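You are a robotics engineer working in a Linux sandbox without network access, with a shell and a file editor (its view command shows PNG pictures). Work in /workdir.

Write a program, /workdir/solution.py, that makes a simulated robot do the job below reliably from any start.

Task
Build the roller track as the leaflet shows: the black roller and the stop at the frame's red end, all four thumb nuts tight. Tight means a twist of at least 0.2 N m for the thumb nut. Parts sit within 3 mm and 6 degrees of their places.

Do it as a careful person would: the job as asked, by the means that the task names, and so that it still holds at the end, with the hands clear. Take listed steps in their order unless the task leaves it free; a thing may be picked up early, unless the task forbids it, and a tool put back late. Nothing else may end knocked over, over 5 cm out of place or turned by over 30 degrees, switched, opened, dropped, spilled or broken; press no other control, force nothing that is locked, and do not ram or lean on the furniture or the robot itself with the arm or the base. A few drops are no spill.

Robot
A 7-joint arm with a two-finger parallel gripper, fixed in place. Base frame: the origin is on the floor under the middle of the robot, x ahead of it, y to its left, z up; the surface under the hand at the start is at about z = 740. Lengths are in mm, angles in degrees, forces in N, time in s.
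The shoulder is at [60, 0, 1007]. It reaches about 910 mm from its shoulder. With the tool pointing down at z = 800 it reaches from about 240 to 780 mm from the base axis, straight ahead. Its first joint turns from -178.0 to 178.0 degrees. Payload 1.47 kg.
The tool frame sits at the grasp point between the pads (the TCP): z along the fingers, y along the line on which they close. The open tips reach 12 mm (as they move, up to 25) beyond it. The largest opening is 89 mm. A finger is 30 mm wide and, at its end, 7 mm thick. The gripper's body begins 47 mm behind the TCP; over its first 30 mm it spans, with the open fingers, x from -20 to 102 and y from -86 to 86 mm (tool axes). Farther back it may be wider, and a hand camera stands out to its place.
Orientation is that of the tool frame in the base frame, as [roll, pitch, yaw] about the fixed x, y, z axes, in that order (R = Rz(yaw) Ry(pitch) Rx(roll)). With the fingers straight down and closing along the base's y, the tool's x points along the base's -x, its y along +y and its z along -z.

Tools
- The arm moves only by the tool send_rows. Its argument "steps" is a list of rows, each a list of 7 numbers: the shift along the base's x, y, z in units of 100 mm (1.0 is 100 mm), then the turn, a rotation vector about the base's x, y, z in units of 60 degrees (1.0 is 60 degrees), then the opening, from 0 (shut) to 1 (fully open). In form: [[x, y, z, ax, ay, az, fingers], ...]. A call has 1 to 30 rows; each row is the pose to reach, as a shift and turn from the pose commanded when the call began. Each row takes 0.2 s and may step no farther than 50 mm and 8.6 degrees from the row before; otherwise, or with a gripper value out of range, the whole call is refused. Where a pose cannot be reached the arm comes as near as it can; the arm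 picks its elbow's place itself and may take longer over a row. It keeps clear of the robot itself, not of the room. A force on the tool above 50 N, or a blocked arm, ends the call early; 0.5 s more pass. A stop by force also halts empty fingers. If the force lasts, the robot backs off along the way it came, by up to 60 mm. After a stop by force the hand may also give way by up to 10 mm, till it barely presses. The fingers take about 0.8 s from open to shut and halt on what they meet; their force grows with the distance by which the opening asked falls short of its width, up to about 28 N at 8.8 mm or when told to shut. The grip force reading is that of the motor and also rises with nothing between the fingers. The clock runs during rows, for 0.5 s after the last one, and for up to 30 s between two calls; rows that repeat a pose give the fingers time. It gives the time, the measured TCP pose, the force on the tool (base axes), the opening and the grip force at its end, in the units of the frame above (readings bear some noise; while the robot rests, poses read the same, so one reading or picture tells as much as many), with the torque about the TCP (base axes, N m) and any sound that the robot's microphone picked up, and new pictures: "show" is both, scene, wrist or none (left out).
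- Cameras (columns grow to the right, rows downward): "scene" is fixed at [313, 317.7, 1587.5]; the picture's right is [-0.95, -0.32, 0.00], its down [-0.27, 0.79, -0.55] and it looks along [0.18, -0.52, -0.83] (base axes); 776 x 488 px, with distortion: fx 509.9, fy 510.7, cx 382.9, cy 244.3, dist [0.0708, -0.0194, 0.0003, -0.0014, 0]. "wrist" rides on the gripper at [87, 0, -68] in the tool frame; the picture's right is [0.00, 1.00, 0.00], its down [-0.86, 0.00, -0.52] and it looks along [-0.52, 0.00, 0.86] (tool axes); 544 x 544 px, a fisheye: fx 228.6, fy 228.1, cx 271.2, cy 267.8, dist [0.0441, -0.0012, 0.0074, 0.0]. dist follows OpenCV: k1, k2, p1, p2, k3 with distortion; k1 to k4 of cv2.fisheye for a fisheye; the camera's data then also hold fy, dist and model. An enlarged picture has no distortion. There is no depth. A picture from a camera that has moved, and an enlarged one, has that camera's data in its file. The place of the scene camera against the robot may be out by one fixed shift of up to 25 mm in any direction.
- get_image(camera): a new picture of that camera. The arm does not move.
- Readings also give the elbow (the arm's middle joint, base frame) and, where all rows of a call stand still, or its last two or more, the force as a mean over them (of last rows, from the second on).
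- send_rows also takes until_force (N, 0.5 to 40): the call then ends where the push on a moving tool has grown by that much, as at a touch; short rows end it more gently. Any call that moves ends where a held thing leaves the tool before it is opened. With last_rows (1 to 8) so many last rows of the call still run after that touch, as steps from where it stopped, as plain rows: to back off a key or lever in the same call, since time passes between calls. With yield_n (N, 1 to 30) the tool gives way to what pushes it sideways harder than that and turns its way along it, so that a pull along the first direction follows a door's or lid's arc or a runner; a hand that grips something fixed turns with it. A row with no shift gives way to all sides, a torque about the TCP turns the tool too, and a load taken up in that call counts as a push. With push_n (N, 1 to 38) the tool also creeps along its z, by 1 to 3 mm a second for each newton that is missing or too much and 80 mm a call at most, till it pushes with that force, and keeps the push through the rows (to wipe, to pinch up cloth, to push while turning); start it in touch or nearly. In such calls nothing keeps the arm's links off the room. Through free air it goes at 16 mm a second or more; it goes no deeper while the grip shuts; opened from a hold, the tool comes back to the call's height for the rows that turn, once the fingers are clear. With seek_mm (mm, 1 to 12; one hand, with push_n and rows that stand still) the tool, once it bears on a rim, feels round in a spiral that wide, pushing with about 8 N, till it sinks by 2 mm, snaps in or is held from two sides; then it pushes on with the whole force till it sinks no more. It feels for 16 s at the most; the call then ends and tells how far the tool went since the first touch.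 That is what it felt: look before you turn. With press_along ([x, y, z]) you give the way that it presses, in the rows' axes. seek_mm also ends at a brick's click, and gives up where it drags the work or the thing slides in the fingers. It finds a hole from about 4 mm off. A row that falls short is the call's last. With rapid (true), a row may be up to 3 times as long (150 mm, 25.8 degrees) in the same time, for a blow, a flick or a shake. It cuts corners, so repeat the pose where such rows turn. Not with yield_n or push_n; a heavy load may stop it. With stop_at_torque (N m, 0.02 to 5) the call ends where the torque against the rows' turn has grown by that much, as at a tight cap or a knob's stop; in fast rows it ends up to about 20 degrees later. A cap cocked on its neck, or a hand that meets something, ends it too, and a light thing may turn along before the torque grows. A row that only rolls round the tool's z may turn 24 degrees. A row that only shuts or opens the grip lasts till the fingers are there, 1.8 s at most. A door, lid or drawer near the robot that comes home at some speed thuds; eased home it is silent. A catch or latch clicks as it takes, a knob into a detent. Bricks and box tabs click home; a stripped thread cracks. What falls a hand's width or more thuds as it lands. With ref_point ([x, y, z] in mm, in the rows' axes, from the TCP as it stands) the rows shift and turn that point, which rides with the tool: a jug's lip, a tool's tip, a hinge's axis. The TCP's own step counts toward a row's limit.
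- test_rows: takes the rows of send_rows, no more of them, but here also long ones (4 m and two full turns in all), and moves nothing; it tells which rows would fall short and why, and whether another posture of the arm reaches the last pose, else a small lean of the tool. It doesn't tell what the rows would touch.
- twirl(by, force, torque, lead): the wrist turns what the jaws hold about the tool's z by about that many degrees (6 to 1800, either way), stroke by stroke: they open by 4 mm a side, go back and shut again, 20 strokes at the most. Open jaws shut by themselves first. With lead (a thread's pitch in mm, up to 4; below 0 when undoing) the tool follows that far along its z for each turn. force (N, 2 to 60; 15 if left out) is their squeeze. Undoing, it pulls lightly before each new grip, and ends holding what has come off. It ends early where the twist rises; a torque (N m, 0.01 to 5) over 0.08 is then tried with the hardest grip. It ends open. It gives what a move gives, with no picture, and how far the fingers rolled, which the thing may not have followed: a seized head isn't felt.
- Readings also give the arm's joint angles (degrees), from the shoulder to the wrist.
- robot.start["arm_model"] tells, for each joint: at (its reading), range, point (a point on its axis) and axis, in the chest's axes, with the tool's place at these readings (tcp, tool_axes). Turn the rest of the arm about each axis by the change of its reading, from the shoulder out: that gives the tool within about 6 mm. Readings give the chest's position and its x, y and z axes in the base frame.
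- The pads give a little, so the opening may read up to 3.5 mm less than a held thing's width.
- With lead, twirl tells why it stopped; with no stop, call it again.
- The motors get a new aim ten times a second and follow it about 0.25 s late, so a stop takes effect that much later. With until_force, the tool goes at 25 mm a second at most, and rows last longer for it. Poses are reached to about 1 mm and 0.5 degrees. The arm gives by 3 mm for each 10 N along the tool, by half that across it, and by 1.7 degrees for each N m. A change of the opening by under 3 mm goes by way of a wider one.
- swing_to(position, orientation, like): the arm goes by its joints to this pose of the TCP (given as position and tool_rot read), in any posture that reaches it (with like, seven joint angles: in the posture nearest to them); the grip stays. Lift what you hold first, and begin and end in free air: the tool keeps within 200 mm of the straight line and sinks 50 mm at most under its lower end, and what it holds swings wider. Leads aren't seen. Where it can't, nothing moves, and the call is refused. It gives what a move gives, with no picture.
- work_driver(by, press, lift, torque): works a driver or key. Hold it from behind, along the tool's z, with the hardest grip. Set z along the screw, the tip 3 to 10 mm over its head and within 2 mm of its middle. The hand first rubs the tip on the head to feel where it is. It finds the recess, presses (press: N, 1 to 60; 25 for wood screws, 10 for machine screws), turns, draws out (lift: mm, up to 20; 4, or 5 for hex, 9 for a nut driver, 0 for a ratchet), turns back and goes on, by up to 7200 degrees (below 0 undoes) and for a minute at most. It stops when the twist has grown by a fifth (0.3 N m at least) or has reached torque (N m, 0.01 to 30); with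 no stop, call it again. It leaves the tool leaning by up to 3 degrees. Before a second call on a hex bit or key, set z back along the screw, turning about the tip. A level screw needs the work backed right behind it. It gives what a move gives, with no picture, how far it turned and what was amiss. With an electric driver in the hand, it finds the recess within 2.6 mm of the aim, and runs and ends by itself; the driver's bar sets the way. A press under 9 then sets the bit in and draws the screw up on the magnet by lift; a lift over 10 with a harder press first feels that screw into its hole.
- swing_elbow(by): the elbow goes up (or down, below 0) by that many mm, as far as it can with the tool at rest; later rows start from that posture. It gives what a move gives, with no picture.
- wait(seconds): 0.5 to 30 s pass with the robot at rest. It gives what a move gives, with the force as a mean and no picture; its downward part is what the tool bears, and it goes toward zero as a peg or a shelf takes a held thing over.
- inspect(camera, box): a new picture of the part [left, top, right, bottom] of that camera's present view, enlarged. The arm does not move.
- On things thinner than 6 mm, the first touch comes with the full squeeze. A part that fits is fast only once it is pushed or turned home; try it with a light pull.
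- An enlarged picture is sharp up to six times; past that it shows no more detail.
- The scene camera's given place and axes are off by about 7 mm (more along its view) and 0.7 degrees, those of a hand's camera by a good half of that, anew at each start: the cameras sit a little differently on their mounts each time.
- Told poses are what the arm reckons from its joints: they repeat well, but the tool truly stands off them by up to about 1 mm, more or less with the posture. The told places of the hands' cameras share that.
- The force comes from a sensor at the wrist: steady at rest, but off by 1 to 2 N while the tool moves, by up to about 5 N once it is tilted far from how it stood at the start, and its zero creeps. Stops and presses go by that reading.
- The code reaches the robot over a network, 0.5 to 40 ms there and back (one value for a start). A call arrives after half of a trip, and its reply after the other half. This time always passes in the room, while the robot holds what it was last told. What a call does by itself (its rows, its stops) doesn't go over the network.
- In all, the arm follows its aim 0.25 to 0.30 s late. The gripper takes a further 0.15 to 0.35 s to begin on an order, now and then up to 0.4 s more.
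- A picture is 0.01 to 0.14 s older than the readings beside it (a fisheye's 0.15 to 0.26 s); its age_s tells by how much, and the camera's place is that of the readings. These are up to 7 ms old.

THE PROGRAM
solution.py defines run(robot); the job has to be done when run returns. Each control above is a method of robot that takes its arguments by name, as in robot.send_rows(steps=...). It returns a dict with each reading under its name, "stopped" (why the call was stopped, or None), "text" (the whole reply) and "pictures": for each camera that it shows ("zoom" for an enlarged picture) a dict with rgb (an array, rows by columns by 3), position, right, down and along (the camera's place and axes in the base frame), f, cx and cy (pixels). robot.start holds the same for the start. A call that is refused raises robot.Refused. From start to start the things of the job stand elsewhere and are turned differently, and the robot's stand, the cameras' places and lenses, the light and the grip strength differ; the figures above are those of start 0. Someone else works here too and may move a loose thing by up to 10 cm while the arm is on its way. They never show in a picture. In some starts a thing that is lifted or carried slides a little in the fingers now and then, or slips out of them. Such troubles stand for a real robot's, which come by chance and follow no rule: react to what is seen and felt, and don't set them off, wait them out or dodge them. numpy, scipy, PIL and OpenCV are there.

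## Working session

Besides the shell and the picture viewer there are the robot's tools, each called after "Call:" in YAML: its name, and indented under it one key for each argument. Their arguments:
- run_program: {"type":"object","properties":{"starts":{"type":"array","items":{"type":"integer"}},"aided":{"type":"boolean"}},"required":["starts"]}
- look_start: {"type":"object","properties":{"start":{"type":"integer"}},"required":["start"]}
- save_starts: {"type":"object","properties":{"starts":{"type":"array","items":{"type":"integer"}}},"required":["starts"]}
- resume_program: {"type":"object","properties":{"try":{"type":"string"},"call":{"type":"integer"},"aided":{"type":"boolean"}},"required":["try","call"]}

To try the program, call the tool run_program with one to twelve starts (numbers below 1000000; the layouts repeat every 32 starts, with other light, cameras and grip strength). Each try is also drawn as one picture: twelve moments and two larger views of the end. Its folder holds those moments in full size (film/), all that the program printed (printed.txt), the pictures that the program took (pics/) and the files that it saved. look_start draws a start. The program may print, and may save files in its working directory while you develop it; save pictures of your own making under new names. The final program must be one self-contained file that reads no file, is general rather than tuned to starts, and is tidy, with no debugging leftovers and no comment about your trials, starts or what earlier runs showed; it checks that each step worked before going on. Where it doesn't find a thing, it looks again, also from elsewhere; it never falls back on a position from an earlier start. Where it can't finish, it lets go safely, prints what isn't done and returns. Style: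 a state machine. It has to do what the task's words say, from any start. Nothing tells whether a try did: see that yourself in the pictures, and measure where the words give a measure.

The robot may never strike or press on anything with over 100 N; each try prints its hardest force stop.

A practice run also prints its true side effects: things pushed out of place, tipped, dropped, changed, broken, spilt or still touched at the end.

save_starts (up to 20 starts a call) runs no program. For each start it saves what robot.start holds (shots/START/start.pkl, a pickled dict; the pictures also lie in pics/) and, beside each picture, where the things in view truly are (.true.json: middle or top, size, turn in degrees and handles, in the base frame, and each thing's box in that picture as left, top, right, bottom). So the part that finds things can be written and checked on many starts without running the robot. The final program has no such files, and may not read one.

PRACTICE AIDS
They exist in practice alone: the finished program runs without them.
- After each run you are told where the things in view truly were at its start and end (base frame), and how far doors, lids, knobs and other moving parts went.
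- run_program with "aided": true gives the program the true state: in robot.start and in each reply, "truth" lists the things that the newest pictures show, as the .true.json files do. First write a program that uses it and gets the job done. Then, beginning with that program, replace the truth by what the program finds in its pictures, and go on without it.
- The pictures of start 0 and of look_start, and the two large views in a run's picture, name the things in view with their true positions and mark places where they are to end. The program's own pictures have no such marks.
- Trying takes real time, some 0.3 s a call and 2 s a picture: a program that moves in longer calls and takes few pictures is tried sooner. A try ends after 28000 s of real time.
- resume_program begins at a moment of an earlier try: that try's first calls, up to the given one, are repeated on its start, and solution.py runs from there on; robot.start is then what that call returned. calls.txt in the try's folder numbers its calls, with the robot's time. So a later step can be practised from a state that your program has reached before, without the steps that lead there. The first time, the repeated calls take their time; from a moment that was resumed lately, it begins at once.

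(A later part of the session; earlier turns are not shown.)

```bash
cd /workdir; ls; ls src dev runs; wc -l src/* dev/*; cat runs/008_start7/log.txt | cut -c1-400
```

```text
dev
pics
runs
shots
solution.py
src
start0
v
dev:
lib0.py
lib1.py
lib2.py
mont.py
rect.py
t1.py
t2.py
truth.py
use.py

runs:
002_start1
004_start1
005_start1
006_start7
007_start11
007_start13
007_start20
007_start23
008_start15
008_start7

src:
a_geometry.py
b_shapes.py
c_vision.py
  105 src/a_geometry.py
  115 src/b_shapes.py
  222 src/c_vision.py
   48 dev/lib0.py
   88 dev/lib1.py
   89 dev/lib2.py
   19 dev/mont.py
   17 dev/rect.py
   10 dev/t1.py
   17 dev/t2.py
    8 dev/truth.py
   43 dev/use.py
  781 total
start t 0.0 rt 0 [268.4, -392.6, 1071.9] [-180.0, 0.0, -180.0] e [0. 0. 0.] [0. 0. 0.] F [0.0, 0.0, 0.0] T [0.0, 0.0, 0.0] w 89.0 0.0 q [-62  -7   0 107   0  80 118] 
pic survey t 5.0 rt 4 [429.2, -140.5, 1130.0] [-179.8, -24.8, -21.0] e [ 0.3 -0.4  0. ] [ 0.2  0.1 -0.1] F [0.0, -0.2, 0.0] T [0.03, -0.02, 0.02] w 89.0 0.0 q [-47 -38  18 130  17  62 -14] 
pic cal t 7.1 rt 7 [522.6, -174.0, 920.1] [180.0, 0.0, -12.1] e [-0.2  0.1  0.1] [-0.   0.  -0.1] F [-0.1, 0.1, 0.3] T [-0.02, -0.02, 0.0] w 89.0 0.1 q [-47   8  27 116  -4  57  -5] 
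pic cal t 10.3 rt 11 [506.2, -110.1, 899.8] [179.9, 0.1, 67.8] e [ 0.1  0.  -0.2] [-0.1 -0.1 -0.2] F [0.1, -0.1, 0.0] T [0.02, 0.0, 0.0] w 89.0 0.0 q [-46   3  32 126  -2  52 -80] 
pic cal t 15.7 rt 16 [482.1, -225.6, 899.8] [-179.9, 0.2, -91.9] e [ 0.5  0.1 -0.2] [ 0.2 -0.1  0.1] F [0.0, -0.2, 0.1] T [0.03, 0.0, 0.0] w 89.0 0.0 q [-50   6  22 121  -3  53  66] 
pic cal t 19.1 rt 19 [532.2, -176.8, 900.1] [-179.7, -29.9, -12.1] e [-0.4 -0.6  0.1] [0.3 0.  0. ] F [0.1, -0.2, 0.0] T [0.04, 0.0, 0.03] w 89.0 0.0 q [-41  -1  22 143  25  10 -30] 
cal [ 0.97472651  2.24719558 -7.18667563  0.22899612 -0.16268863  0.47512384] [ 511.8347225  -175.48802852  740.        ] 77.890167388908 0.7740863787375415
pic frame t 21.6 rt 23 [548.8, -50.8, 860.5] [179.9, 0.0, -12.1] e [-0.1 -0.3  0.5] [-0.1  0.   0. ] F [0.2, 0.0, 0.0] T [0.0, 0.02, -0.01] w 89.0 0.2 q [-34  14  30 121  -9  48  13] 
pic frame t 23.8 rt 29 [493.9, -304.6, 860.2] [179.9, 0.0, -12.1] e [-0.4  0.1  0.2] [-0.1  0.   0. ] F [0.2, 0.0, -0.1] T [0.0, 0.03, 0.0] w 89.0 0.1 q [-51  19  18 112  -8  50 -18] 
touch frame t 28.5 rt 34 [417.9, -155.4, 814.4] [-180.0, -0.1, -12.1] e [0. 0. 0.] [0. 0. 0.] F [-0.2, 0.2, 0.4] T [-0.03, -0.03, 0.0] w 0.0 19.0 q [-46   1  22 145   0  34 -11] stopped in row 7: the force on the tool changed by as much as was asked; the commanded pose now lies on the row's line, as far along as the tool got
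touch table t 33.1 rt 38 [511.7, -175.1, 764.3] [179.9, -0.1, -12.1] e [0. 0. 0.] [0. 0. 0.] F [0.0, -0.2, 0.2] T [0.02, 0.01, 0.0] w 0.0 18.8 q [-39  23  18 125 -13  33   0] stopped in row 7: the force on the tool changed by as much as was asked; the commanded pose now lies on the row's line, as far along as the tool got
pic rack t 37.6 rt 43 [455.4, 165.1, 900.0] [-179.9, 0.0, 76.1] e [0.4 0.1 0. ] [0.  0.1 0.1] F [-0.3, -0.1, -0.1] T [0.01, -0.05, 0.0] w 40.0 0.0 q [-18  -4  40 132   3  51 -56] 
pic rack t 39.0 rt 46 [454.4, 165.3, 819.4] [-179.9, 0.0, 76.0] e [-0.6  0.3 -0.6] [ 0.   0.1 -0. ] F [-0.1, -0.3, 0.2] T [0.05, -0.02, 0.0] w 40.0 0.2 q [-22   9  44 137 -10  38 -46] 
grip t 41.3 rt 50 [454.9, 165.2, 778.0] [-179.8, 0.1, 76.0] e [-0.1  0.2  0. ] [-0.   0.2 -0. ] F [-0.3, 0.1, 0.3] T [0.01, -0.04, -0.02] w 27.5 27.7 q [-18  16  40 137 -19  32 -39] 
pic held t 42.6 rt 53 [454.7, 165.3, 859.6] [-179.8, 0.1, 76.1] e [-0.3  0.3 -0.4] [-0.   0.2  0.1] F [-0.2, 0.0, -1.3] T [0.01, -0.03, 0.0] w 27.5 27.6 q [-24   2  46 135  -2  44 -52] 
pic hover t 46.8 rt 61 [479.6, -326.3, 826.1] [-179.8, 0.0, -11.9] e [ 0.1 -0.2  0.1] [ 0.2 -0.   0.2] F [-0.1, 0.0, -1.3] T [0.01, -0.02, 0.0] w 27.5 28.1 q [-49  22  12 113  -6  46 -22] 
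inserted t 50.8 rt 66 [480.4, -325.5, 796.2] [-179.7, 0.1, -12.1] e [0. 0. 0.] [0. 0. 0.] F [-0.2, 1.0, 1.2] T [0.05, 0.23, 0.08] w 27.5 27.7 q [-48  26  11 113  -7  42 -21] stopped in row 18: the force on the tool changed by as much as was asked; the commanded pose now lies on the row's line, as far along as the tool got
open t 52.5 rt 68 [479.5, -326.1, 796.1] [-179.7, 0.1, -12.2] e [-0.9 -0.6 -0.1] [-0.  -0.  -0.1] F [-0.2, -0.2, 0.3] T [0.03, -0.04, 0.0] w 33.6 0.1 q [-48  26  11 114  -7  42 -21] 
pic placed t 53.9 rt 72 [478.6, -327.1, 860.0] [-179.7, 0.1, -12.2] e [-0.9 -1.   0. ] [-0.  -0.  -0.1] F [-0.2, -0.2, 0.1] T [0.03, -0.03, 0.0] w 33.6 0.0 q [-49  19  12 111  -5  50 -23] 
[('steel roller', [479.0, -325.0, 781.0], -102.0, 15), ('guide rail', [434.0, -429.0, 750.0], 0.0, 0)]
pic rack t 57.5 rt 77 [403.3, 176.1, 899.9] [179.8, -0.2, 76.1] e [-0.7 -0.9 -0.1] [ 0.1 -0.2  0.1] F [0.1, 0.0, -0.1] T [0.01, 0.02, 0.0] w 39.7 0.0 q [-16 -15  42 140  13  51 -59] 
pic rack t 58.9 rt 81 [402.7, 176.3, 819.4] [179.8, -0.2, 76.0] e [-1.3 -0.7 -0.6] [ 0.1 -0.2 -0. ] F [-0.1, -0.1, 0.2] T [0.02, -0.01, 0.01] w 39.7 0.1 q [-18  -1  45 146   2  35 -50] 
grip t 61.2 rt 84 [403.7, 176.2, 777.7] [179.9, -0.1, 76.1] e [-0.3 -0.8 -0.3] [ 0.1 -0.1  0.1] F [0.2, -0.2, -0.1] T [-0.01, 0.04, -0.02] w 27.5 28.4 q [-17   8  43 146 -12  28 -40] 
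pic held t 62.5 rt 87 [403.1, 176.8, 859.8] [179.9, -0.1, 76.0] e [-0.9 -0.2 -0.2] [ 0.1 -0.1 -0. ] F [-0.2, -0.2, -1.0] T [0.04, -0.03, 0.0] w 27.5 28.0 q [-18  -9  45 143  10  43 -56] 
pic hover t 66.7 rt 94 [533.9, -68.6, 826.1] [179.7, -0.1, -12.1] e [-1.  -0.7  0.1] [-0.3 -0.   0. ] F [-0.2, -0.1, -1.2] T [0.01, -0.03, 0.0] w 27.5 27.2 q [-36  15  28 125 -11  42  12] 
inserted t 69.5 rt 98 [534.7, -68.1, 808.8] [179.8, -0.1, -11.8] e [0. 0. 0.] [0. 0. 0.] F [0.6, 1.6, -1.2] T [0.11, -0.02, 0.14] w 27.5 28.2 q [-35  18  27 126 -13  39  13] stopped in row 12: the force on the tool changed by as much as was asked; the commanded pose now lies on the row's line, as far along as the tool got
open t 71.5 rt 100 [534.2, -69.0, 809.0] [179.8, -0.1, -12.3] e [-0.5 -0.9  0.2] [ 0.  -0.  -0.5] F [-0.1, -0.2, -0.1] T [0.03, -0.01, 0.0] w 33.6 0.1 q [-35  17  27 126 -13  39  13] 
pic placed t 72.8 rt 103 [534.7, -68.7, 860.0] [179.8, -0.1, -12.3] e [-0.2 -0.8  0. ] [ 0.  -0.  -0.5] F [-0.1, -0.1, -0.1] T [0.02, -0.01, 0.0] w 33.6 0.0 q [-36  11  28 124  -8  47  10] 
[('track frame', [513.0, -172.0, 773.0], 78.0, 0), ('brake roller', [535.0, -67.0, 781.0], -102.0, 15)]
pic stop t 76.7 rt 108 [448.2, -535.4, 880.2] [179.9, -19.7, -54.3] e [-0.6 -1.   0.2] [ 0.2  0.3 -0.4] F [0.4, -0.1, 0.5] T [0.04, 0.07, -0.01] w 33.6 0.0 q [-58  29   5  99  -5  32   3] 
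pic stop t 79.3 rt 113 [489.2, -591.2, 860.2] [-179.9, -15.0, 3.5] e [-0.8 -0.2  0.2] [ 0.1  0.  -0.5] F [0.0, 0.0, 0.2] T [0.01, 0.02, 0.01] w 33.6 0.2 q [-68  58  21  52  -5  64 -59] 
grip t 82.0 rt 116 [489.1, -591.3, 802.6] [-179.9, -15.0, 3.5] e [-0.9 -0.3 -0.4] [ 0.1  0.  -0.5] F [0.2, 0.1, -0.2] T [0.0, 0.02, 0.01] w 12.2 28.1 q [-68  62  20  55  -5  58 -60] 
pic held t 83.5 rt 120 [489.7, -591.0, 899.9] [-179.8, -15.0, 3.5] e [-0.3  0.  -0.1] [ 0.2  0.  -0.4] F [0.1, -0.2, -0.7] T [0.03, 0.0, 0.01] w 12.2 27.9 q [-67  58  20  46  -4  71 -59] 
pic hover t 88.3 rt 127 [543.7, -25.9, 856.3] [-180.0, -15.0, -12.4] e [-0.4 -1.   0.3] [ 0.   0.  -0.3] F [-0.1, 0.3, -0.5] T [-0.04, -0.02, -0.01] w 12.2 28.2 q [-36   5  33 137 -12  24  20] 
inserted t 91.4 rt 131 [544.1, -24.6, 836.9] [-179.8, -15.3, -12.3] e [0. 0. 0.] [0. 0. 0.] F [0.3, 0.6, 0.1] T [0.07, -0.08, 0.09] w 12.2 28.3 q [-34   8  31 138 -17  21  24] stopped in row 13: the force on the tool changed by as much as was asked; the commanded pose now lies on the row's line, as far along as the tool got
pic placed t 94.4 rt 136 [543.8, -25.5, 900.2] [179.9, -14.9, -12.2] e [-0.3 -0.6  0.2] [-0.2  0.5  0. ] F [-0.1, -0.2, 0.1] T [0.03, -0.01, 0.01] w 22.1 0.1 q [-36  -1  33 135  -4  32  13] 
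[('brake roller', [535.0, -67.0, 781.0], -102.0, 15), ('end stop', [544.0, -24.0, 797.0], -102.0, 0)]
pic rail t 97.4 rt 140 [433.6, -429.8, 899.8] [179.8, 0.5, -0.3] e [-0.4 -0.8 -0.2] [-0.2  0.5 -0.3] F [0.0, -0.2, 0.2] T [0.03, -0.01, 0.0] w 22.1 0.1 q [-61  23  14  98  -7  59 -44] 
pic rail t 99.8 rt 144 [533.5, -389.9, 849.8] [180.0, 0.2, 49.8] e [-0.5 -0.9 -0.2] [-0.2  0.1 -0.2] F [0.0, -0.2, -0.2] T [0.03, 0.0, 0.0] w 22.1 0.0 q [-58  37  24  89 -16  58 -79] 
pic rail t 102.2 rt 148 [583.5, -430.0, 820.2] [179.9, 0.3, 0.0] e [-0.5 -1.   0.2] [-0.1  0.3  0. ] F [0.1, 0.4, 0.1] T [-0.07, 0.02, 0.0] w 22.1 0.0 q [-46  52  12  65 -10  64 -34] 
pic rail t 104.0 rt 151 [433.1, -446.2, 819.9] [179.9, 0.3, 0.0] e [-0.9 -0.2 -0.1] [-0.1  0.3  0. ] F [0.0, -0.3, 0.4] T [0.04, 0.01, 0.0] w 22.1 0.1 q [-60  32  11 100  -8  50 -45] 
grip t 106.5 rt 153 [433.8, -447.0, 771.2] [179.9, 0.3, -0.1] e [-0.2 -1.   0.2] [-0.1  0.3 -0.1] F [0.1, 0.0, 0.5] T [0.01, -0.02, -0.07] w 3.8 26.5 q [-60  37  12 100 -10  44 -43] 
pic held t 108.0 rt 156 [433.3, -447.0, 890.9] [179.9, 0.3, 0.1] e [-0.7 -1.  -0.1] [-0.1  0.3  0.1] F [-0.2, 0.1, -2.2] T [-0.03, -0.02, 0.0] w 3.8 25.9 q [-61  26  13  96  -7  59 -46] 
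[0.03, -0.19, -2.16] [0.02, 0.0, 0.0]
pic hover t 113.7 rt 163 [438.3, -160.9, 848.2] [-180.0, 0.3, 77.6] e [-0.2 -1.1  0.2] [-0.3  0.1 -0.3] F [0.2, 0.0, -2.0] T [-0.01, 0.0, 0.01] w 3.8 25.6 q [ -50   -1   28  139    0   41 -100] 
inserted t 115.6 rt 166 [438.5, -160.9, 840.4] [180.0, 0.4, 77.6] e [0. 0. 0.] [0. 0. 0.] F [-0.3, -0.3, -2.0] T [0.03, -0.05, 0.0] w 3.8 25.8 q [ -50    1   27  139   -1   40 -100] stopped in row 7: the force on the tool changed by as much as was asked; the commanded pose now lies on the row's line, as far along as the tool got
pic placed t 118.5 rt 170 [437.6, -159.5, 899.9] [180.0, 0.4, 77.6] e [-0.9  0.3 -0.1] [0. 0. 0.] F [0.2, -0.2, 0.4] T [0.04, 0.04, 0.0] w 12.8 0.1 q [ -49   -7   26  136    4   51 -103] 
[('track frame', [513.0, -172.0, 773.0], 78.0, 0), ('guide rail', [423.0, -157.0, 800.0], 78.0, 0)]
pic nut t 122.8 rt 174 [291.1, -48.8, 829.7] [-180.0, 0.0, -11.8] e [-0.9  0.2 -0.3] [ 0.  -0.   0.3] F [-0.1, -0.2, 0.3] T [0.04, -0.02, -0.01] w 44.8 0.2 q [-43 -42  38 172  33  49 -24] 
pic nut t 126.2 rt 178 [223.5, -34.3, 799.9] [-180.0, 0.0, -11.8] e [-0.   0.1 -0.1] [ 0.  -0.   0.3] F [0.0, -0.2, 0.2] T [0.04, 0.01, 0.0] w 44.8 0.2 q [  34 -108  -78  181  -78  108   47] 
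pic nut t 128.4 rt 181 [291.6, -48.9, 777.2] [-180.0, 0.0, -11.8] e [-0.4  0.1  0.2] [ 0.  -0.   0.3] F [-0.5, -0.1, 0.3] T [0.02, -0.07, 0.0] w 44.8 0.1 q [ 53 -93 -86 168 -86  94  53] 
grip t 129.7 rt 182 [291.6, -48.9, 777.3] [-180.0, 0.0, -11.8] e [-0.4  0.1  0.3] [ 0.  -0.   0.3] F [-0.3, 0.0, 0.2] T [0.03, -0.05, 0.0] w 26.9 27.9 q [ 53 -93 -86 168 -86  94  53] 
pic held t 131.3 rt 185 [291.8, -48.6, 896.9] [-180.0, 0.0, -11.8] e [-0.2  0.4 -0.1] [ 0.  -0.   0.3] F [-0.2, -0.1, -0.1] T [0.02, -0.04, -0.01] w 26.9 28.5 q [ 62 -92 -56 159 -59 104  56] 
[('thumb nut', [293.0, -49.0, 875.0], 43.0, 0)]
pic hover t 134.2 rt 190 [394.5, -262.8, 851.0] [179.9, -0.1, -11.9] e [-0.4  0.1  0. ] [-0.1 -0.1  0.2] F [0.3, -0.2, -0.1] T [0.03, 0.04, 0.0] w 26.9 27.7 q [ 64 -91 -75 129 -82 102  26] 
on stud t 137.8 rt 194 [394.9, -262.3, 837.2] [179.9, -0.1, -11.9] e [0. 0. 0.] [0. 0. 0.] F [0.8, 0.8, 0.5] T [0.05, 0.0, 0.0] w 26.9 28.1 q [ 64 -92 -77 129 -84 102  26] stopped in row 15: the force on the tool changed by as much as was asked; the commanded pose now lies on the row's line, as far along as the tool got
[('steel roller', [479.0, -325.0, 781.0], -102.0, 15), ('guide rail', [422.0, -157.0, 800.0], 78.0, 0), ('thumb nut', [396.0, -263.0, 815.0], 43.0, 0), ('thumb nut', [329.0, -232.0, 755.0], -20.0, 0)]
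time: 188.8
position: [396.0, -262.6, 835.7]
tool_rot: [179.7, 0.5, -12.5]
contact_force: [0.2, 0.0, 0.2]
mean force: [0.11, -0.07, 0.14]
torque: [0.0, 0.03, 0.0]
width: 40.6
grip_force: 0.1
joint angles: [60.2, -38.9, -94.1, 132.5, -49.4, 56.5, 10.4]
elbow: [12.0, -187.9, 1233.1]
chest position: [-0.1, -0.0, 1007.0]
chest axes: [[1.0, 0.0, 0.0], [0.0, 1.0, 0.0], [0.0, 0.0, 1.0]]
fingers rolled: 720.0
strokes: 6
dict_keys(['stopped', 'text', 'time', 'position', 'tool_rot', 'contact_force', 'mean force', 'torque', 'width', 'grip_force', 'joint angles', 'elbow', 'chest position', 'chest axes', 'fingers rolled', 'strokes', 'truth', 'pictures'])
[('steel roller', [479.0, -325.0, 781.0], -102.0, 15), ('guide rail', [422.0, -157.0, 800.0], 78.0, 0), ('thumb nut', [396.0, -263.0, 813.0], 41.0, 0), ('thumb nut', [329.0, -232.0, 755.0], -20.0, 0)]
time: 240.7
position: [396.4, -262.4, 835.6]
tool_rot: [178.7, 0.9, -12.8]
contact_force: [-0.2, 0.3, 0.2]
mean force: [0.02, 0.2, 0.23]
torque: [-0.03, -0.03, 0.01]
width: 40.3
grip_force: 0.1
joint angles: [61.1, -36.3, -94.9, 132.7, -48.0, 55.4, 10.3]
elbow: [20.0, -179.9, 1240.0]
chest position: [-0.1, -0.0, 1007.0]
chest axes: [[1.0, 0.0, 0.0], [0.0, 1.0, 0.0], [0.0, 0.0, 1.0]]
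fingers rolled: 720.0
strokes: 6
dict_keys(['stopped', 'text', 'time', 'position', 'tool_rot', 'contact_force', 'mean force', 'torque', 'width', 'grip_force', 'joint angles', 'elbow', 'chest position', 'chest axes', 'fingers rolled', 'strokes', 'truth', 'pictures'])
[('steel roller', [479.0, -325.0, 781.0], -102.0, 15), ('guide rail', [423.0, -157.0, 800.0], 78.0, 0), ('thumb nut', [396.0, -263.0, 811.0], 34.0, 0), ('thumb nut', [329.0, -232.0, 755.0], -20.0, 0)]
time: 309.9
position: [396.1, -262.3, 835.5]
tool_rot: [179.3, -0.7, -108.4]
contact_force: [0.2, 0.0, 0.2]
mean force: [0.04, -0.04, 0.16]
torque: [0.0, 0.02, 0.0]
width: 39.7
grip_force: 0.1
joint angles: [72.4, -12.0, -109.9, 135.6, -18.3, 42.2, 84.4]
elbow: [83.0, -90.1, 1290.0]
chest position: [-0.1, -0.0, 1007.0]
chest axes: [[1.0, 0.0, 0.0], [0.0, 1.0, 0.0], [0.0, 0.0, 1.0]]
fingers rolled: 604.0
strokes: 10
dict_keys(['stopped', 'text', 'time', 'position', 'tool_rot', 'contact_force', 'mean force', 'torque', 'width', 'grip_force', 'joint angles', 'elbow', 'chest position', 'chest axes', 'fingers rolled', 'strokes', 'truth', 'pictures'])
[('steel roller', [479.0, -325.0, 781.0], -102.0, 15), ('guide rail', [423.0, -157.0, 800.0], 78.0, 0), ('thumb nut', [396.0, -263.0, 809.0], 117.0, 0), ('thumb nut', [329.0, -232.0, 755.0], -20.0, 0)]
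pic done t 311.3 rt 375 [395.7, -262.3, 895.4] [178.9, -1.0, -108.4] e [-0.4  0.  -0.1] [-0.2  0.5 -0. ] F [0.1, -0.4, 0.1] T [0.06, 0.01, 0.0] w 0.0 22.4 q [  68    9 -106  132   10   52   64] 
```

```bash
cd /workdir; cat src/a_geometry.py src/b_shapes.py src/c_vision.py
```

```text
import cv2
import numpy as np
from scipy.spatial.transform import Rotation

# --------------------------------------------------------------------------------------
# Geometry. A pose is a 4 x 4 matrix in the base frame; lengths in mm, angles in degrees.
# --------------------------------------------------------------------------------------
TABLE_Z = 740.0
SHOULDER = np.array([60.0, 0.0, 1007.0])
UP = np.array([0.0, 0.0, 1.0])


def vec(*values):
    return np.array(values, float)


def norm(v):
    return float(np.linalg.norm(v))


def unit(v):
    return v / (np.linalg.norm(v, axis=-1, keepdims=True) + 1e-12)


def wrap(angle):
    return (angle + 180.0) % 360.0 - 180.0


def heading(v):
    return float(np.degrees(np.arctan2(v[1], v[0])))


def toward(angle):
    return vec(np.cos(np.radians(angle)), np.sin(np.radians(angle)), 0)


def azimuth(point):
    return heading(point - SHOULDER)


def radius(point):
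    return norm((point - SHOULDER)[:2])


def turn(rotvec):
    return cv2.Rodrigues(np.radians(np.asarray(rotvec, float)))[0]


def rotvec_of(rot):
    return np.degrees(Rotation.from_matrix(rot).as_rotvec())


def pose(position=(0, 0, 0), rot=None):
    out = np.eye(4)
    out[:3, 3] = position
    if rot is not None:
        out[:3, :3] = rot
    return out


def flat_pose(x, y, z, yaw):
    return pose((x, y, z), turn((0, 0, yaw)))


def screw(six):
    return pose(six[:3], turn(six[3:]))


def inverse(p):
    return pose(-p[:3, :3].T @ p[:3, 3], p[:3, :3].T)


def apply(p, points):
    return np.asarray(points, float) @ p[:3, :3].T + p[:3, 3]


def shifted(p, shift):
    return pose(p[:3, 3] + shift, p[:3, :3])


def place_of(p):
    return p[:3, 3].copy()


def yaw_of(p):
    return heading(p[:3, 0])


def gap(a, b):
    """Distance and angle between two poses."""
    return norm(a[:3, 3] - b[:3, 3]), norm(rotvec_of(a[:3, :3] @ b[:3, :3].T))


def tool_pose(position, yaw, pitch=0.0, roll=0.0):
    """Fingers down, the tool's x along yaw; pitch leans the fingertips toward that x."""
    return pose(position, turn((0, 0, yaw)) @ turn((roll, -pitch, 0)) @ np.diag([1.0, -1.0, -1.0]))


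def tool_angles(tool):
    """The inverse of tool_pose: yaw, pitch and roll."""
    axis = np.cross(-UP, tool[:3, 2])
    lean = unit(axis) * np.degrees(np.arctan2(norm(axis), -tool[2, 2]))
    yaw = heading(turn(-lean) @ tool[:3, 0])
    lean = turn((0, 0, -yaw)) @ lean
    return yaw, -lean[1], lean[0]


# --------------------------------------------------------------------------------------
# Shapes of the parts, as boxes and cylinders with a colour each.
# --------------------------------------------------------------------------------------
NOTHING, HAND, BLUE, RED, YELLOW, WOOD, STEEL, BLACK, BRASS = range(9)


class Shape:
    """Casts rays at a part and lists points on the edges that a camera may see."""

    def __init__(self):
        self.boxes, self.cylinders = [], []
        self.lines = []

    def box(self, low, high, colour, step=None, fillet=0.0):
        low, high = np.minimum(low, high).astype(float), np.maximum(low, high).astype(float)
        self.boxes.append((low, high, colour))
        for along in range(3 if step else 0):
            first, second = (along + 1) % 3, (along + 2) % 3
            margin = min(1.0 + fillet, (high - low)[along] / 2)
            count = max(1, int(((high - low)[along] - 2 * margin) / step) + 1)
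            for a, b in ((1, 1), (1, -1), (-1, 1), (-1, -1)):
                points = np.zeros((count, 3))
                points[:, along] = np.linspace(low[along] + margin, high[along] - margin, count + 2)[1:-1]
                points[:, first] = high[first] if a > 0 else low[first]
                points[:, second] = high[second] if b > 0 else low[second]
                corner = a * np.eye(3)[first] + b * np.eye(3)[second]
                self.lines.append((points, np.eye(3)[along], corner, fillet, colour))

    def cylinder(self, centre, along, size, ends, colour, step=None, rims=(True, True)):
        self.cylinders.append((vec(*centre), along, size / 2, sorted(ends), colour, step, rims))

    def cast(self, eye, rays):
        """Depth and colour of the first surface along each unit ray."""
        depth, colour = np.full(len(rays), np.inf), np.full(len(rays), NOTHING)
        rays = np.where(np.abs(rays) < 1e-9, 1e-9, rays)

        def enter(near, far, own):
            hit = (near < far) & (near > 0) & (near < depth)
            depth[hit], colour[hit] = near[hit], own

        for low, high, own in self.boxes:
            a, b = (low - eye) / rays, (high - eye) / rays
            enter(np.minimum(a, b).max(1), np.maximum(a, b).min(1), own)
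        for centre, along, size, ends, own, _, _ in self.cylinders:
            across = [i for i in range(3) if i != along]
            start, flat = (eye - centre)[across], rays[:, across]
            a, b = (flat ** 2).sum(1), flat @ start
            root = np.sqrt(np.maximum(b * b - a * (start @ start - size ** 2), 0))
            caps = np.subtract(ends, (eye - centre)[along]) / rays[:, [along]]
            enter(np.maximum((-b - root) / a, caps.min(1)), np.minimum((-b + root) / a, caps.max(1)), own)
        return depth, colour

    def edges(self, eye):
        """Rows of point, tangent, direction of the rounded corner, fillet and colour."""
        rows = list(self.lines)
        for centre, along, size, ends, colour, step, rims in self.cylinders:
            if not step:
                continue
            axis, first, second = np.eye(3)[[along, (along + 1) % 3, (along + 2) % 3]]
            angles = np.linspace(0, 2 * np.pi, max(12, int(2 * np.pi * size / step)), endpoint=False)[:, None]
            spokes = np.cos(angles) * first + np.sin(angles) * second
            for end, wanted in zip(ends, rims):
                if wanted:
                    rows.append((centre + end * axis + size * spokes, np.cross(axis, spokes), 0, 0, colour))
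            offset = (eye - centre) * (1 - axis)
            if norm(offset) > size + 1:
                share = size / norm(offset)
                steps = np.linspace(*ends, max(1, int((ends[1] - ends[0]) / step)) + 2)[1:-1, None]
                for side in (1, -1):
                    spoke = share * unit(offset) + side * np.sqrt(1 - share ** 2) * np.cross(axis, unit(offset))
                    rows.append((centre + steps * axis + size * spoke, axis, 0, 0, colour))
        return [np.concatenate([np.broadcast_to(row[k], row[0].shape if k < 3 else len(row[0])) for row in rows])
                for k in range(5)]


# The frame: origin on the table under its middle, x toward the red end.
FRAME_TOP = 50.0
SLOT_X = 44.0 * (np.arange(8) - 3.5)
STUDS = [vec(x, y, FRAME_TOP) for y in (-96, 96) for x in (-110, 110)]


def frame_shape():
    shape = Shape()
    for side in (1, -1):
        shape.box((-172, 81 * side, 10), (172, 111 * side, FRAME_TOP), BLUE, 4, 0.8)
        shape.box((172, 71 * side, 10), (178, 111 * side, FRAME_TOP), RED, 3, 1.5)
        shape.box((-172, 71 * side, 10), (172, 81 * side, FRAME_TOP), STEEL)
        shape.box((119 * side, -71, 0), (143 * side, 71, 18), BLUE, 6, 0.8)
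    for stud in STUDS:
        shape.cylinder(stud, 2, 6, (0, 15), STEEL, 2, (False, False))
    return shape


def hand_shape(width):
    """A generous outline of the fingers and the gripper's body, in the tool frame."""
    shape = Shape()
    tip = finger_reach(width)
    for side in (1, -1):
        inner = side * (width / 2 - 0.5)
        shape.box((-16.5, inner, tip - 48), (16.5, inner + side * 9, tip + 1.5), HAND)
        shape.box((-12, inner, tip - 60), (12, inner + side * 17, tip - 8), HAND)
        shape.box((-16, inner - side * 2, -70), (16, inner + side * 24, tip - 38), HAND)
        shape.box((-16, side * 10, -70), (16, inner + side * 45, tip - 48), HAND)
    shape.box((-20, -80, -120), (24, 80, -45), HAND)
    return shape


def finger_reach(width):
    """How far the fingertips stand beyond the TCP at an opening."""
    return float(np.interp(width, (0, 18, 31, 45, 60, 75, 89), (24.6, 25.1, 24.8, 23.5, 21.2, 17.5, 12.2)))


FRAME = frame_shape()


# --------------------------------------------------------------------------------------
# Pictures: colours, and fitting a shape's edges to what a camera saw.
# --------------------------------------------------------------------------------------
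TABLE_COLOUR = vec(0.40, 0.55, 0.45)


def ramp(values, low, high):
    return np.clip((values - low) / (high - low), 0, 1).astype(np.float32)


def table_colour(rgb):
    """The colour of the green table top in a picture, or None where little of it shows."""
    pixels = rgb[::3, ::3].reshape(-1, 3).astype(float) + 1
    pixels = pixels[(pixels.min(1) > 25) & (pixels.max(1) < 245)]
    tint = np.log(pixels[:, [0, 2]] / pixels[:, [1]])
    green = (tint.sum(1) < -0.25) & (tint[:, 0] < 0.0) & (tint[:, 1] < 0.12) & (tint[:, 1] > -0.65)
    if green.sum() < 600:
        return None
    centre = np.median(tint[green], 0)
    for _ in range(3):
        green = np.linalg.norm(tint - centre, axis=1) < 0.1
        if green.sum() < 300:
            return None
        centre = np.median(tint[green], 0)
    return np.exp(vec(centre[0], 0, centre[1])) * np.percentile(pixels[green, 1], 70)


class View:
    """A picture with its camera. Colours are scaled so that the table has its usual colour."""

    def __init__(self, picture, table, mount=None, tool=None, width=0.0):
        self.picture, self.tool, self.width = picture, tool, width
        axes = np.column_stack([picture["right"], picture["down"], picture["along"]])
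        self.told = pose(picture["position"], Rotation.from_matrix(axes).as_matrix())
        self.set_mount(np.zeros(6) if mount is None else mount)
        self.rgb = (picture["rgb"] * (TABLE_COLOUR / table)).astype(np.float32)
        self.scores = {}

    def set_mount(self, mount):
        self.camera = self.told @ screw(mount)

    def project(self, points, camera=None):
        pic = self.picture
        x, y, z = np.moveaxis(apply(inverse(self.camera if camera is None else camera), points), -1, 0)
        k = pic.get("dist")
        if pic.get("model") == "fisheye":
            off = np.hypot(x, y) + 1e-9
            angle = np.minimum(np.arctan2(off, z), 1.6)
            scale = angle * np.polyval([k[3], k[2], k[1], k[0], 1], angle ** 2) / off
            u, v = x * scale, y * scale
        else:
            u, v = x / np.maximum(z, 1), y / np.maximum(z, 1)
            if k is not None:
                square = np.minimum(u * u + v * v, 1.5)
                scale = np.polyval([k[4], k[1], k[0], 1], square)
                u, v = (u * scale + 2 * k[2] * u * v + k[3] * (square + 2 * u * u),
                        v * scale + 2 * k[3] * u * v + k[2] * (square + 2 * v * v))
        return np.stack([pic["f"] * u + pic["cx"], pic.get("fy", pic["f"]) * v + pic["cy"]], -1)

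    def inside(self, pixels, margin=4):
        rows, columns = self.rgb.shape[:2]
        u, v = np.moveaxis(pixels, -1, 0)
        fine = (u > margin) & (u < columns - 1 - margin) & (v > margin) & (v < rows - 1 - margin)
        if self.picture.get("model") == "fisheye":
            fine &= np.hypot(u - self.picture["cx"], v - self.picture["cy"]) < columns / 2 - 3 - margin
        return fine

    def hand(self):
        return [] if self.tool is None else [(hand_shape(self.width), self.tool)]

    def score(self, colour):
        """How much each pixel looks like a colour, from 0 to 1."""
        if colour not in self.scores:
            smooth = cv2.GaussianBlur(self.rgb, (0, 0), 0.6)
            r, g, b = np.moveaxis(np.log(smooth + 0.03), -1, 0)
            light = smooth.mean(-1)
            green = ramp(g - r, 0.08, 0.2) * ramp(g - b, 0.0, 0.1)
            self.scores[colour] = {
                NOTHING: lambda: green,
                BLUE: lambda: ramp(b - np.maximum(r, g), 0.0, 0.2) * ramp(b - r, 0.1, 0.35),
                RED: lambda: ramp(r - g, 0.35, 0.8),
                YELLOW: lambda: ramp(g - b, 0.45, 0.95) * ramp(r - g, 0.7, 0.45) * ramp(r - g, -0.1, 0.05),
                BRASS: lambda: ramp(g - b, 0.3, 0.6) * ramp(r - g, -0.2, -0.05),
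                WOOD: lambda: ramp(r - g, 0.03, 0.18) * ramp(g - b, 0.08, 0.25) * ramp(g - b, 1.0, 0.7),
                STEEL: lambda: ramp(np.abs(r - b), 0.45, 0.1) * ramp(light, 0.15, 0.35) * (1 - green),
                BLACK: lambda: ramp(light, 0.42, 0.24) * ramp(np.hypot(r - g, g - b), 0.33, 0.15),
            }[colour]()
        return self.scores[colour]

    def sample(self, image, pixels):
        grid = pixels.astype(np.float32)
        return cv2.remap(image, grid[..., 0], grid[..., 1], cv2.INTER_LINEAR, borderMode=cv2.BORDER_REPLICATE)


def cast(things, eye, targets):
    """Depth and colour of what is seen first from the eye toward each target."""
    rays = unit(targets - eye)
    depth, colour = np.full(len(rays), np.inf), np.full(len(rays), NOTHING)
    for shape, where in things:
        near, own = shape.cast(apply(inverse(where), eye), rays @ where[:3, :3])
        colour = np.where(near < depth, own, colour)
        depth = np.minimum(near, depth)
    return depth, colour


def visible_edges(view, shape, where, others=()):
    """Edge points of a shape (in its own frame) at which its colour ends, their normals in the picture, colours."""
    eye = place_of(view.camera)
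    points, tangents, corners, fillets, colours = shape.edges(apply(inverse(where), eye))
    keep = view.inside(view.project(apply(where, points)), 6)
    points, tangents, corners, fillets, colours = (a[keep] for a in (points, tangents, corners, fillets, colours))
    world, along = apply(where, points), tangents @ where[:3, :3].T
    distance = np.linalg.norm(world - eye, axis=1)
    across = np.cross(along, unit(world - eye))
    steep = np.linalg.norm(across, axis=1) > 0.25
    across = unit(across)
    pixel = (distance / 230)[:, None]
    things = [(shape, where), *others, *view.hand()]
    probes = np.concatenate([world + across * pixel * k for k in (-2.5, -0.3, 0.3, 2.5)])
    depth, seen = (a.reshape(4, -1) for a in cast(things, eye, probes))
    own = seen == colours
    outward = (own[0] & own[1] & ~own[2] & ~own[3]).astype(int) - (own[3] & own[2] & ~own[1] & ~own[0])
    keep = steep & (outward != 0) & (depth[1:3].min(0) > distance - 5) & (seen != HAND).all(0)
    across = across * outward[:, None]
    local = across @ where[:3, :3]
    rounded = (local * corners).sum(1) > 0.9
    points = points + (fillets * rounded)[:, None] * (local - corners)
    world = apply(where, points)
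    here = view.project(world)
    normals = unit(view.project(world + along * 0.1) - here)[:, ::-1] * (1, -1)
    normals *= np.sign((normals * (view.project(world + across * 0.1) - here)).sum(1))[:, None]
    return points[keep], normals[keep], colours[keep]


def find_edges(view, pixels, normals, colours, reach):
    """Searches along each normal for where its colour ends; gives the offsets, NaN where none is seen."""
    offsets = np.arange(-reach - 3, reach + 3.1, 0.5)
    lines = pixels[:, None] + offsets[:, None] * normals[:, None]
    profile = np.zeros(lines.shape[:2], np.float32)
    for colour in np.unique(colours):
        profile[colours == colour] = view.sample(view.score(colour), lines[colours == colour])
    kernel = vec(1, 1, 1, 1, 0.5, 0, -0.5, -1, -1, -1, -1)[None] / 4.5
    drop = cv2.filter2D(profile, -1, kernel, borderType=cv2.BORDER_REPLICATE)
    best = np.argmax(drop * (np.abs(offsets) <= reach) * (1 - 0.3 * np.abs(offsets) / reach), 1)
    strength, found = drop[np.arange(len(best)), best], offsets[best]
    near = np.arange(-2.5, 2.6, 0.5)
    for _ in range(2):
        rgb = view.sample(view.rgb, pixels[:, None] + (found[:, None] + near)[..., None] * normals[:, None])
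        contrast = rgb[:, :2].mean(1) - rgb[:, -2:].mean(1)
        slope = np.maximum(((rgb[:, :-1] - rgb[:, 1:]) * contrast[:, None]).sum(-1), 0) ** 2 + 1e-12
        found = found + (slope * (near[:-1] + 0.25)).sum(1) / slope.sum(1)
    return np.where(strength > 0.25, found, np.nan)


def solve(residuals, start, spread, tolerance):
    """Robust least squares near a start value, with a weak pull toward zero of the given spread."""
    value, pull = np.array(start, float), np.diag(0.25 / np.asarray(spread, float) ** 2)
    base = residuals(value)
    slopes = np.column_stack([(residuals(value + step) - base) / 0.01 for step in 0.01 * np.eye(len(value))])
    change = np.zeros(len(value))
    for limit in tolerance * vec(4, 2, 1, 1, 1, 1):
        weighted = slopes.T / (1 + ((base + slopes @ change) / limit) ** 2) ** 2
        change = -np.linalg.solve(weighted @ slopes + pull, weighted @ base + pull @ value)
    return value + change


def match(view, shape, where, others, reach):
    """Pairs the shape's visible edge points with edges of the picture."""
    points, normals, colours = visible_edges(view, shape, where, others)
    if not len(points):
        return points, normals, np.zeros((0, 2)), np.zeros(0)
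    pixels = view.project(apply(where, points))
    offsets = find_edges(view, pixels, normals, colours, reach)
    found = np.isfinite(offsets)
    return points[found], normals[found], (pixels + offsets[:, None] * normals)[found], offsets


def agreement(offsets):
    return float(np.mean(np.abs(offsets) < 1.2)) if len(offsets) >= 12 else 0.0


def on_table(size=30.0, angle=10.0):
    """How far a thing that lies flat may be from its guess: shifts and turns about its own axes."""
    return vec(size, size, 0.02, 0.005, 0.005, angle)


def fit(view, shape, guess, spread, others=(), reaches=(12, 6, 3, 2)):
    """The pose near a guess at which a shape's edges meet the picture's, and the share that agree."""
    value = np.zeros(6)
    for reach in reaches:
        points, normals, targets, offsets = match(view, shape, guess @ screw(value), others, reach)
        if len(points) < 10:
            return guess, 0.0

        def residuals(six):
            return ((view.project(apply(guess @ screw(six), points)) - targets) * normals).sum(1)

        value = solve(residuals, value, spread, max(0.8, reach / 3))
    where = guess @ screw(value)
    return where, agreement(match(view, shape, where, others, 3)[3])


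def calibrate(views, frame):
    """The hand camera's offset on its mount and the frame's pose, from several views of the frame."""
    value = np.zeros(9)
    for reach in (20, 12, 6, 3, 2, 2):
        for view in views:
            view.set_mount(value[:6])
        pairs = [match(view, FRAME, frame @ flat_pose(*value[6:8], 0, value[8]), (), reach) for view in views]

        def residuals(nine):
            where = frame @ flat_pose(*nine[6:8], 0, nine[8])
            return np.concatenate([
                ((view.project(apply(where, points), view.told @ screw(nine[:6])) - targets) * normals).sum(1)
                for view, (points, normals, targets, _) in zip(views, pairs)])

        value = solve(residuals, value, (4, 4, 6, 0.6, 0.6, 0.6, 20, 20, 5), max(0.8, reach / 3))
    for view in views:
        view.set_mount(value[:6])
    return value[:6], frame @ flat_pose(*value[6:8], 0, value[8]), agreement(np.concatenate([p[3] for p in pairs]))
```

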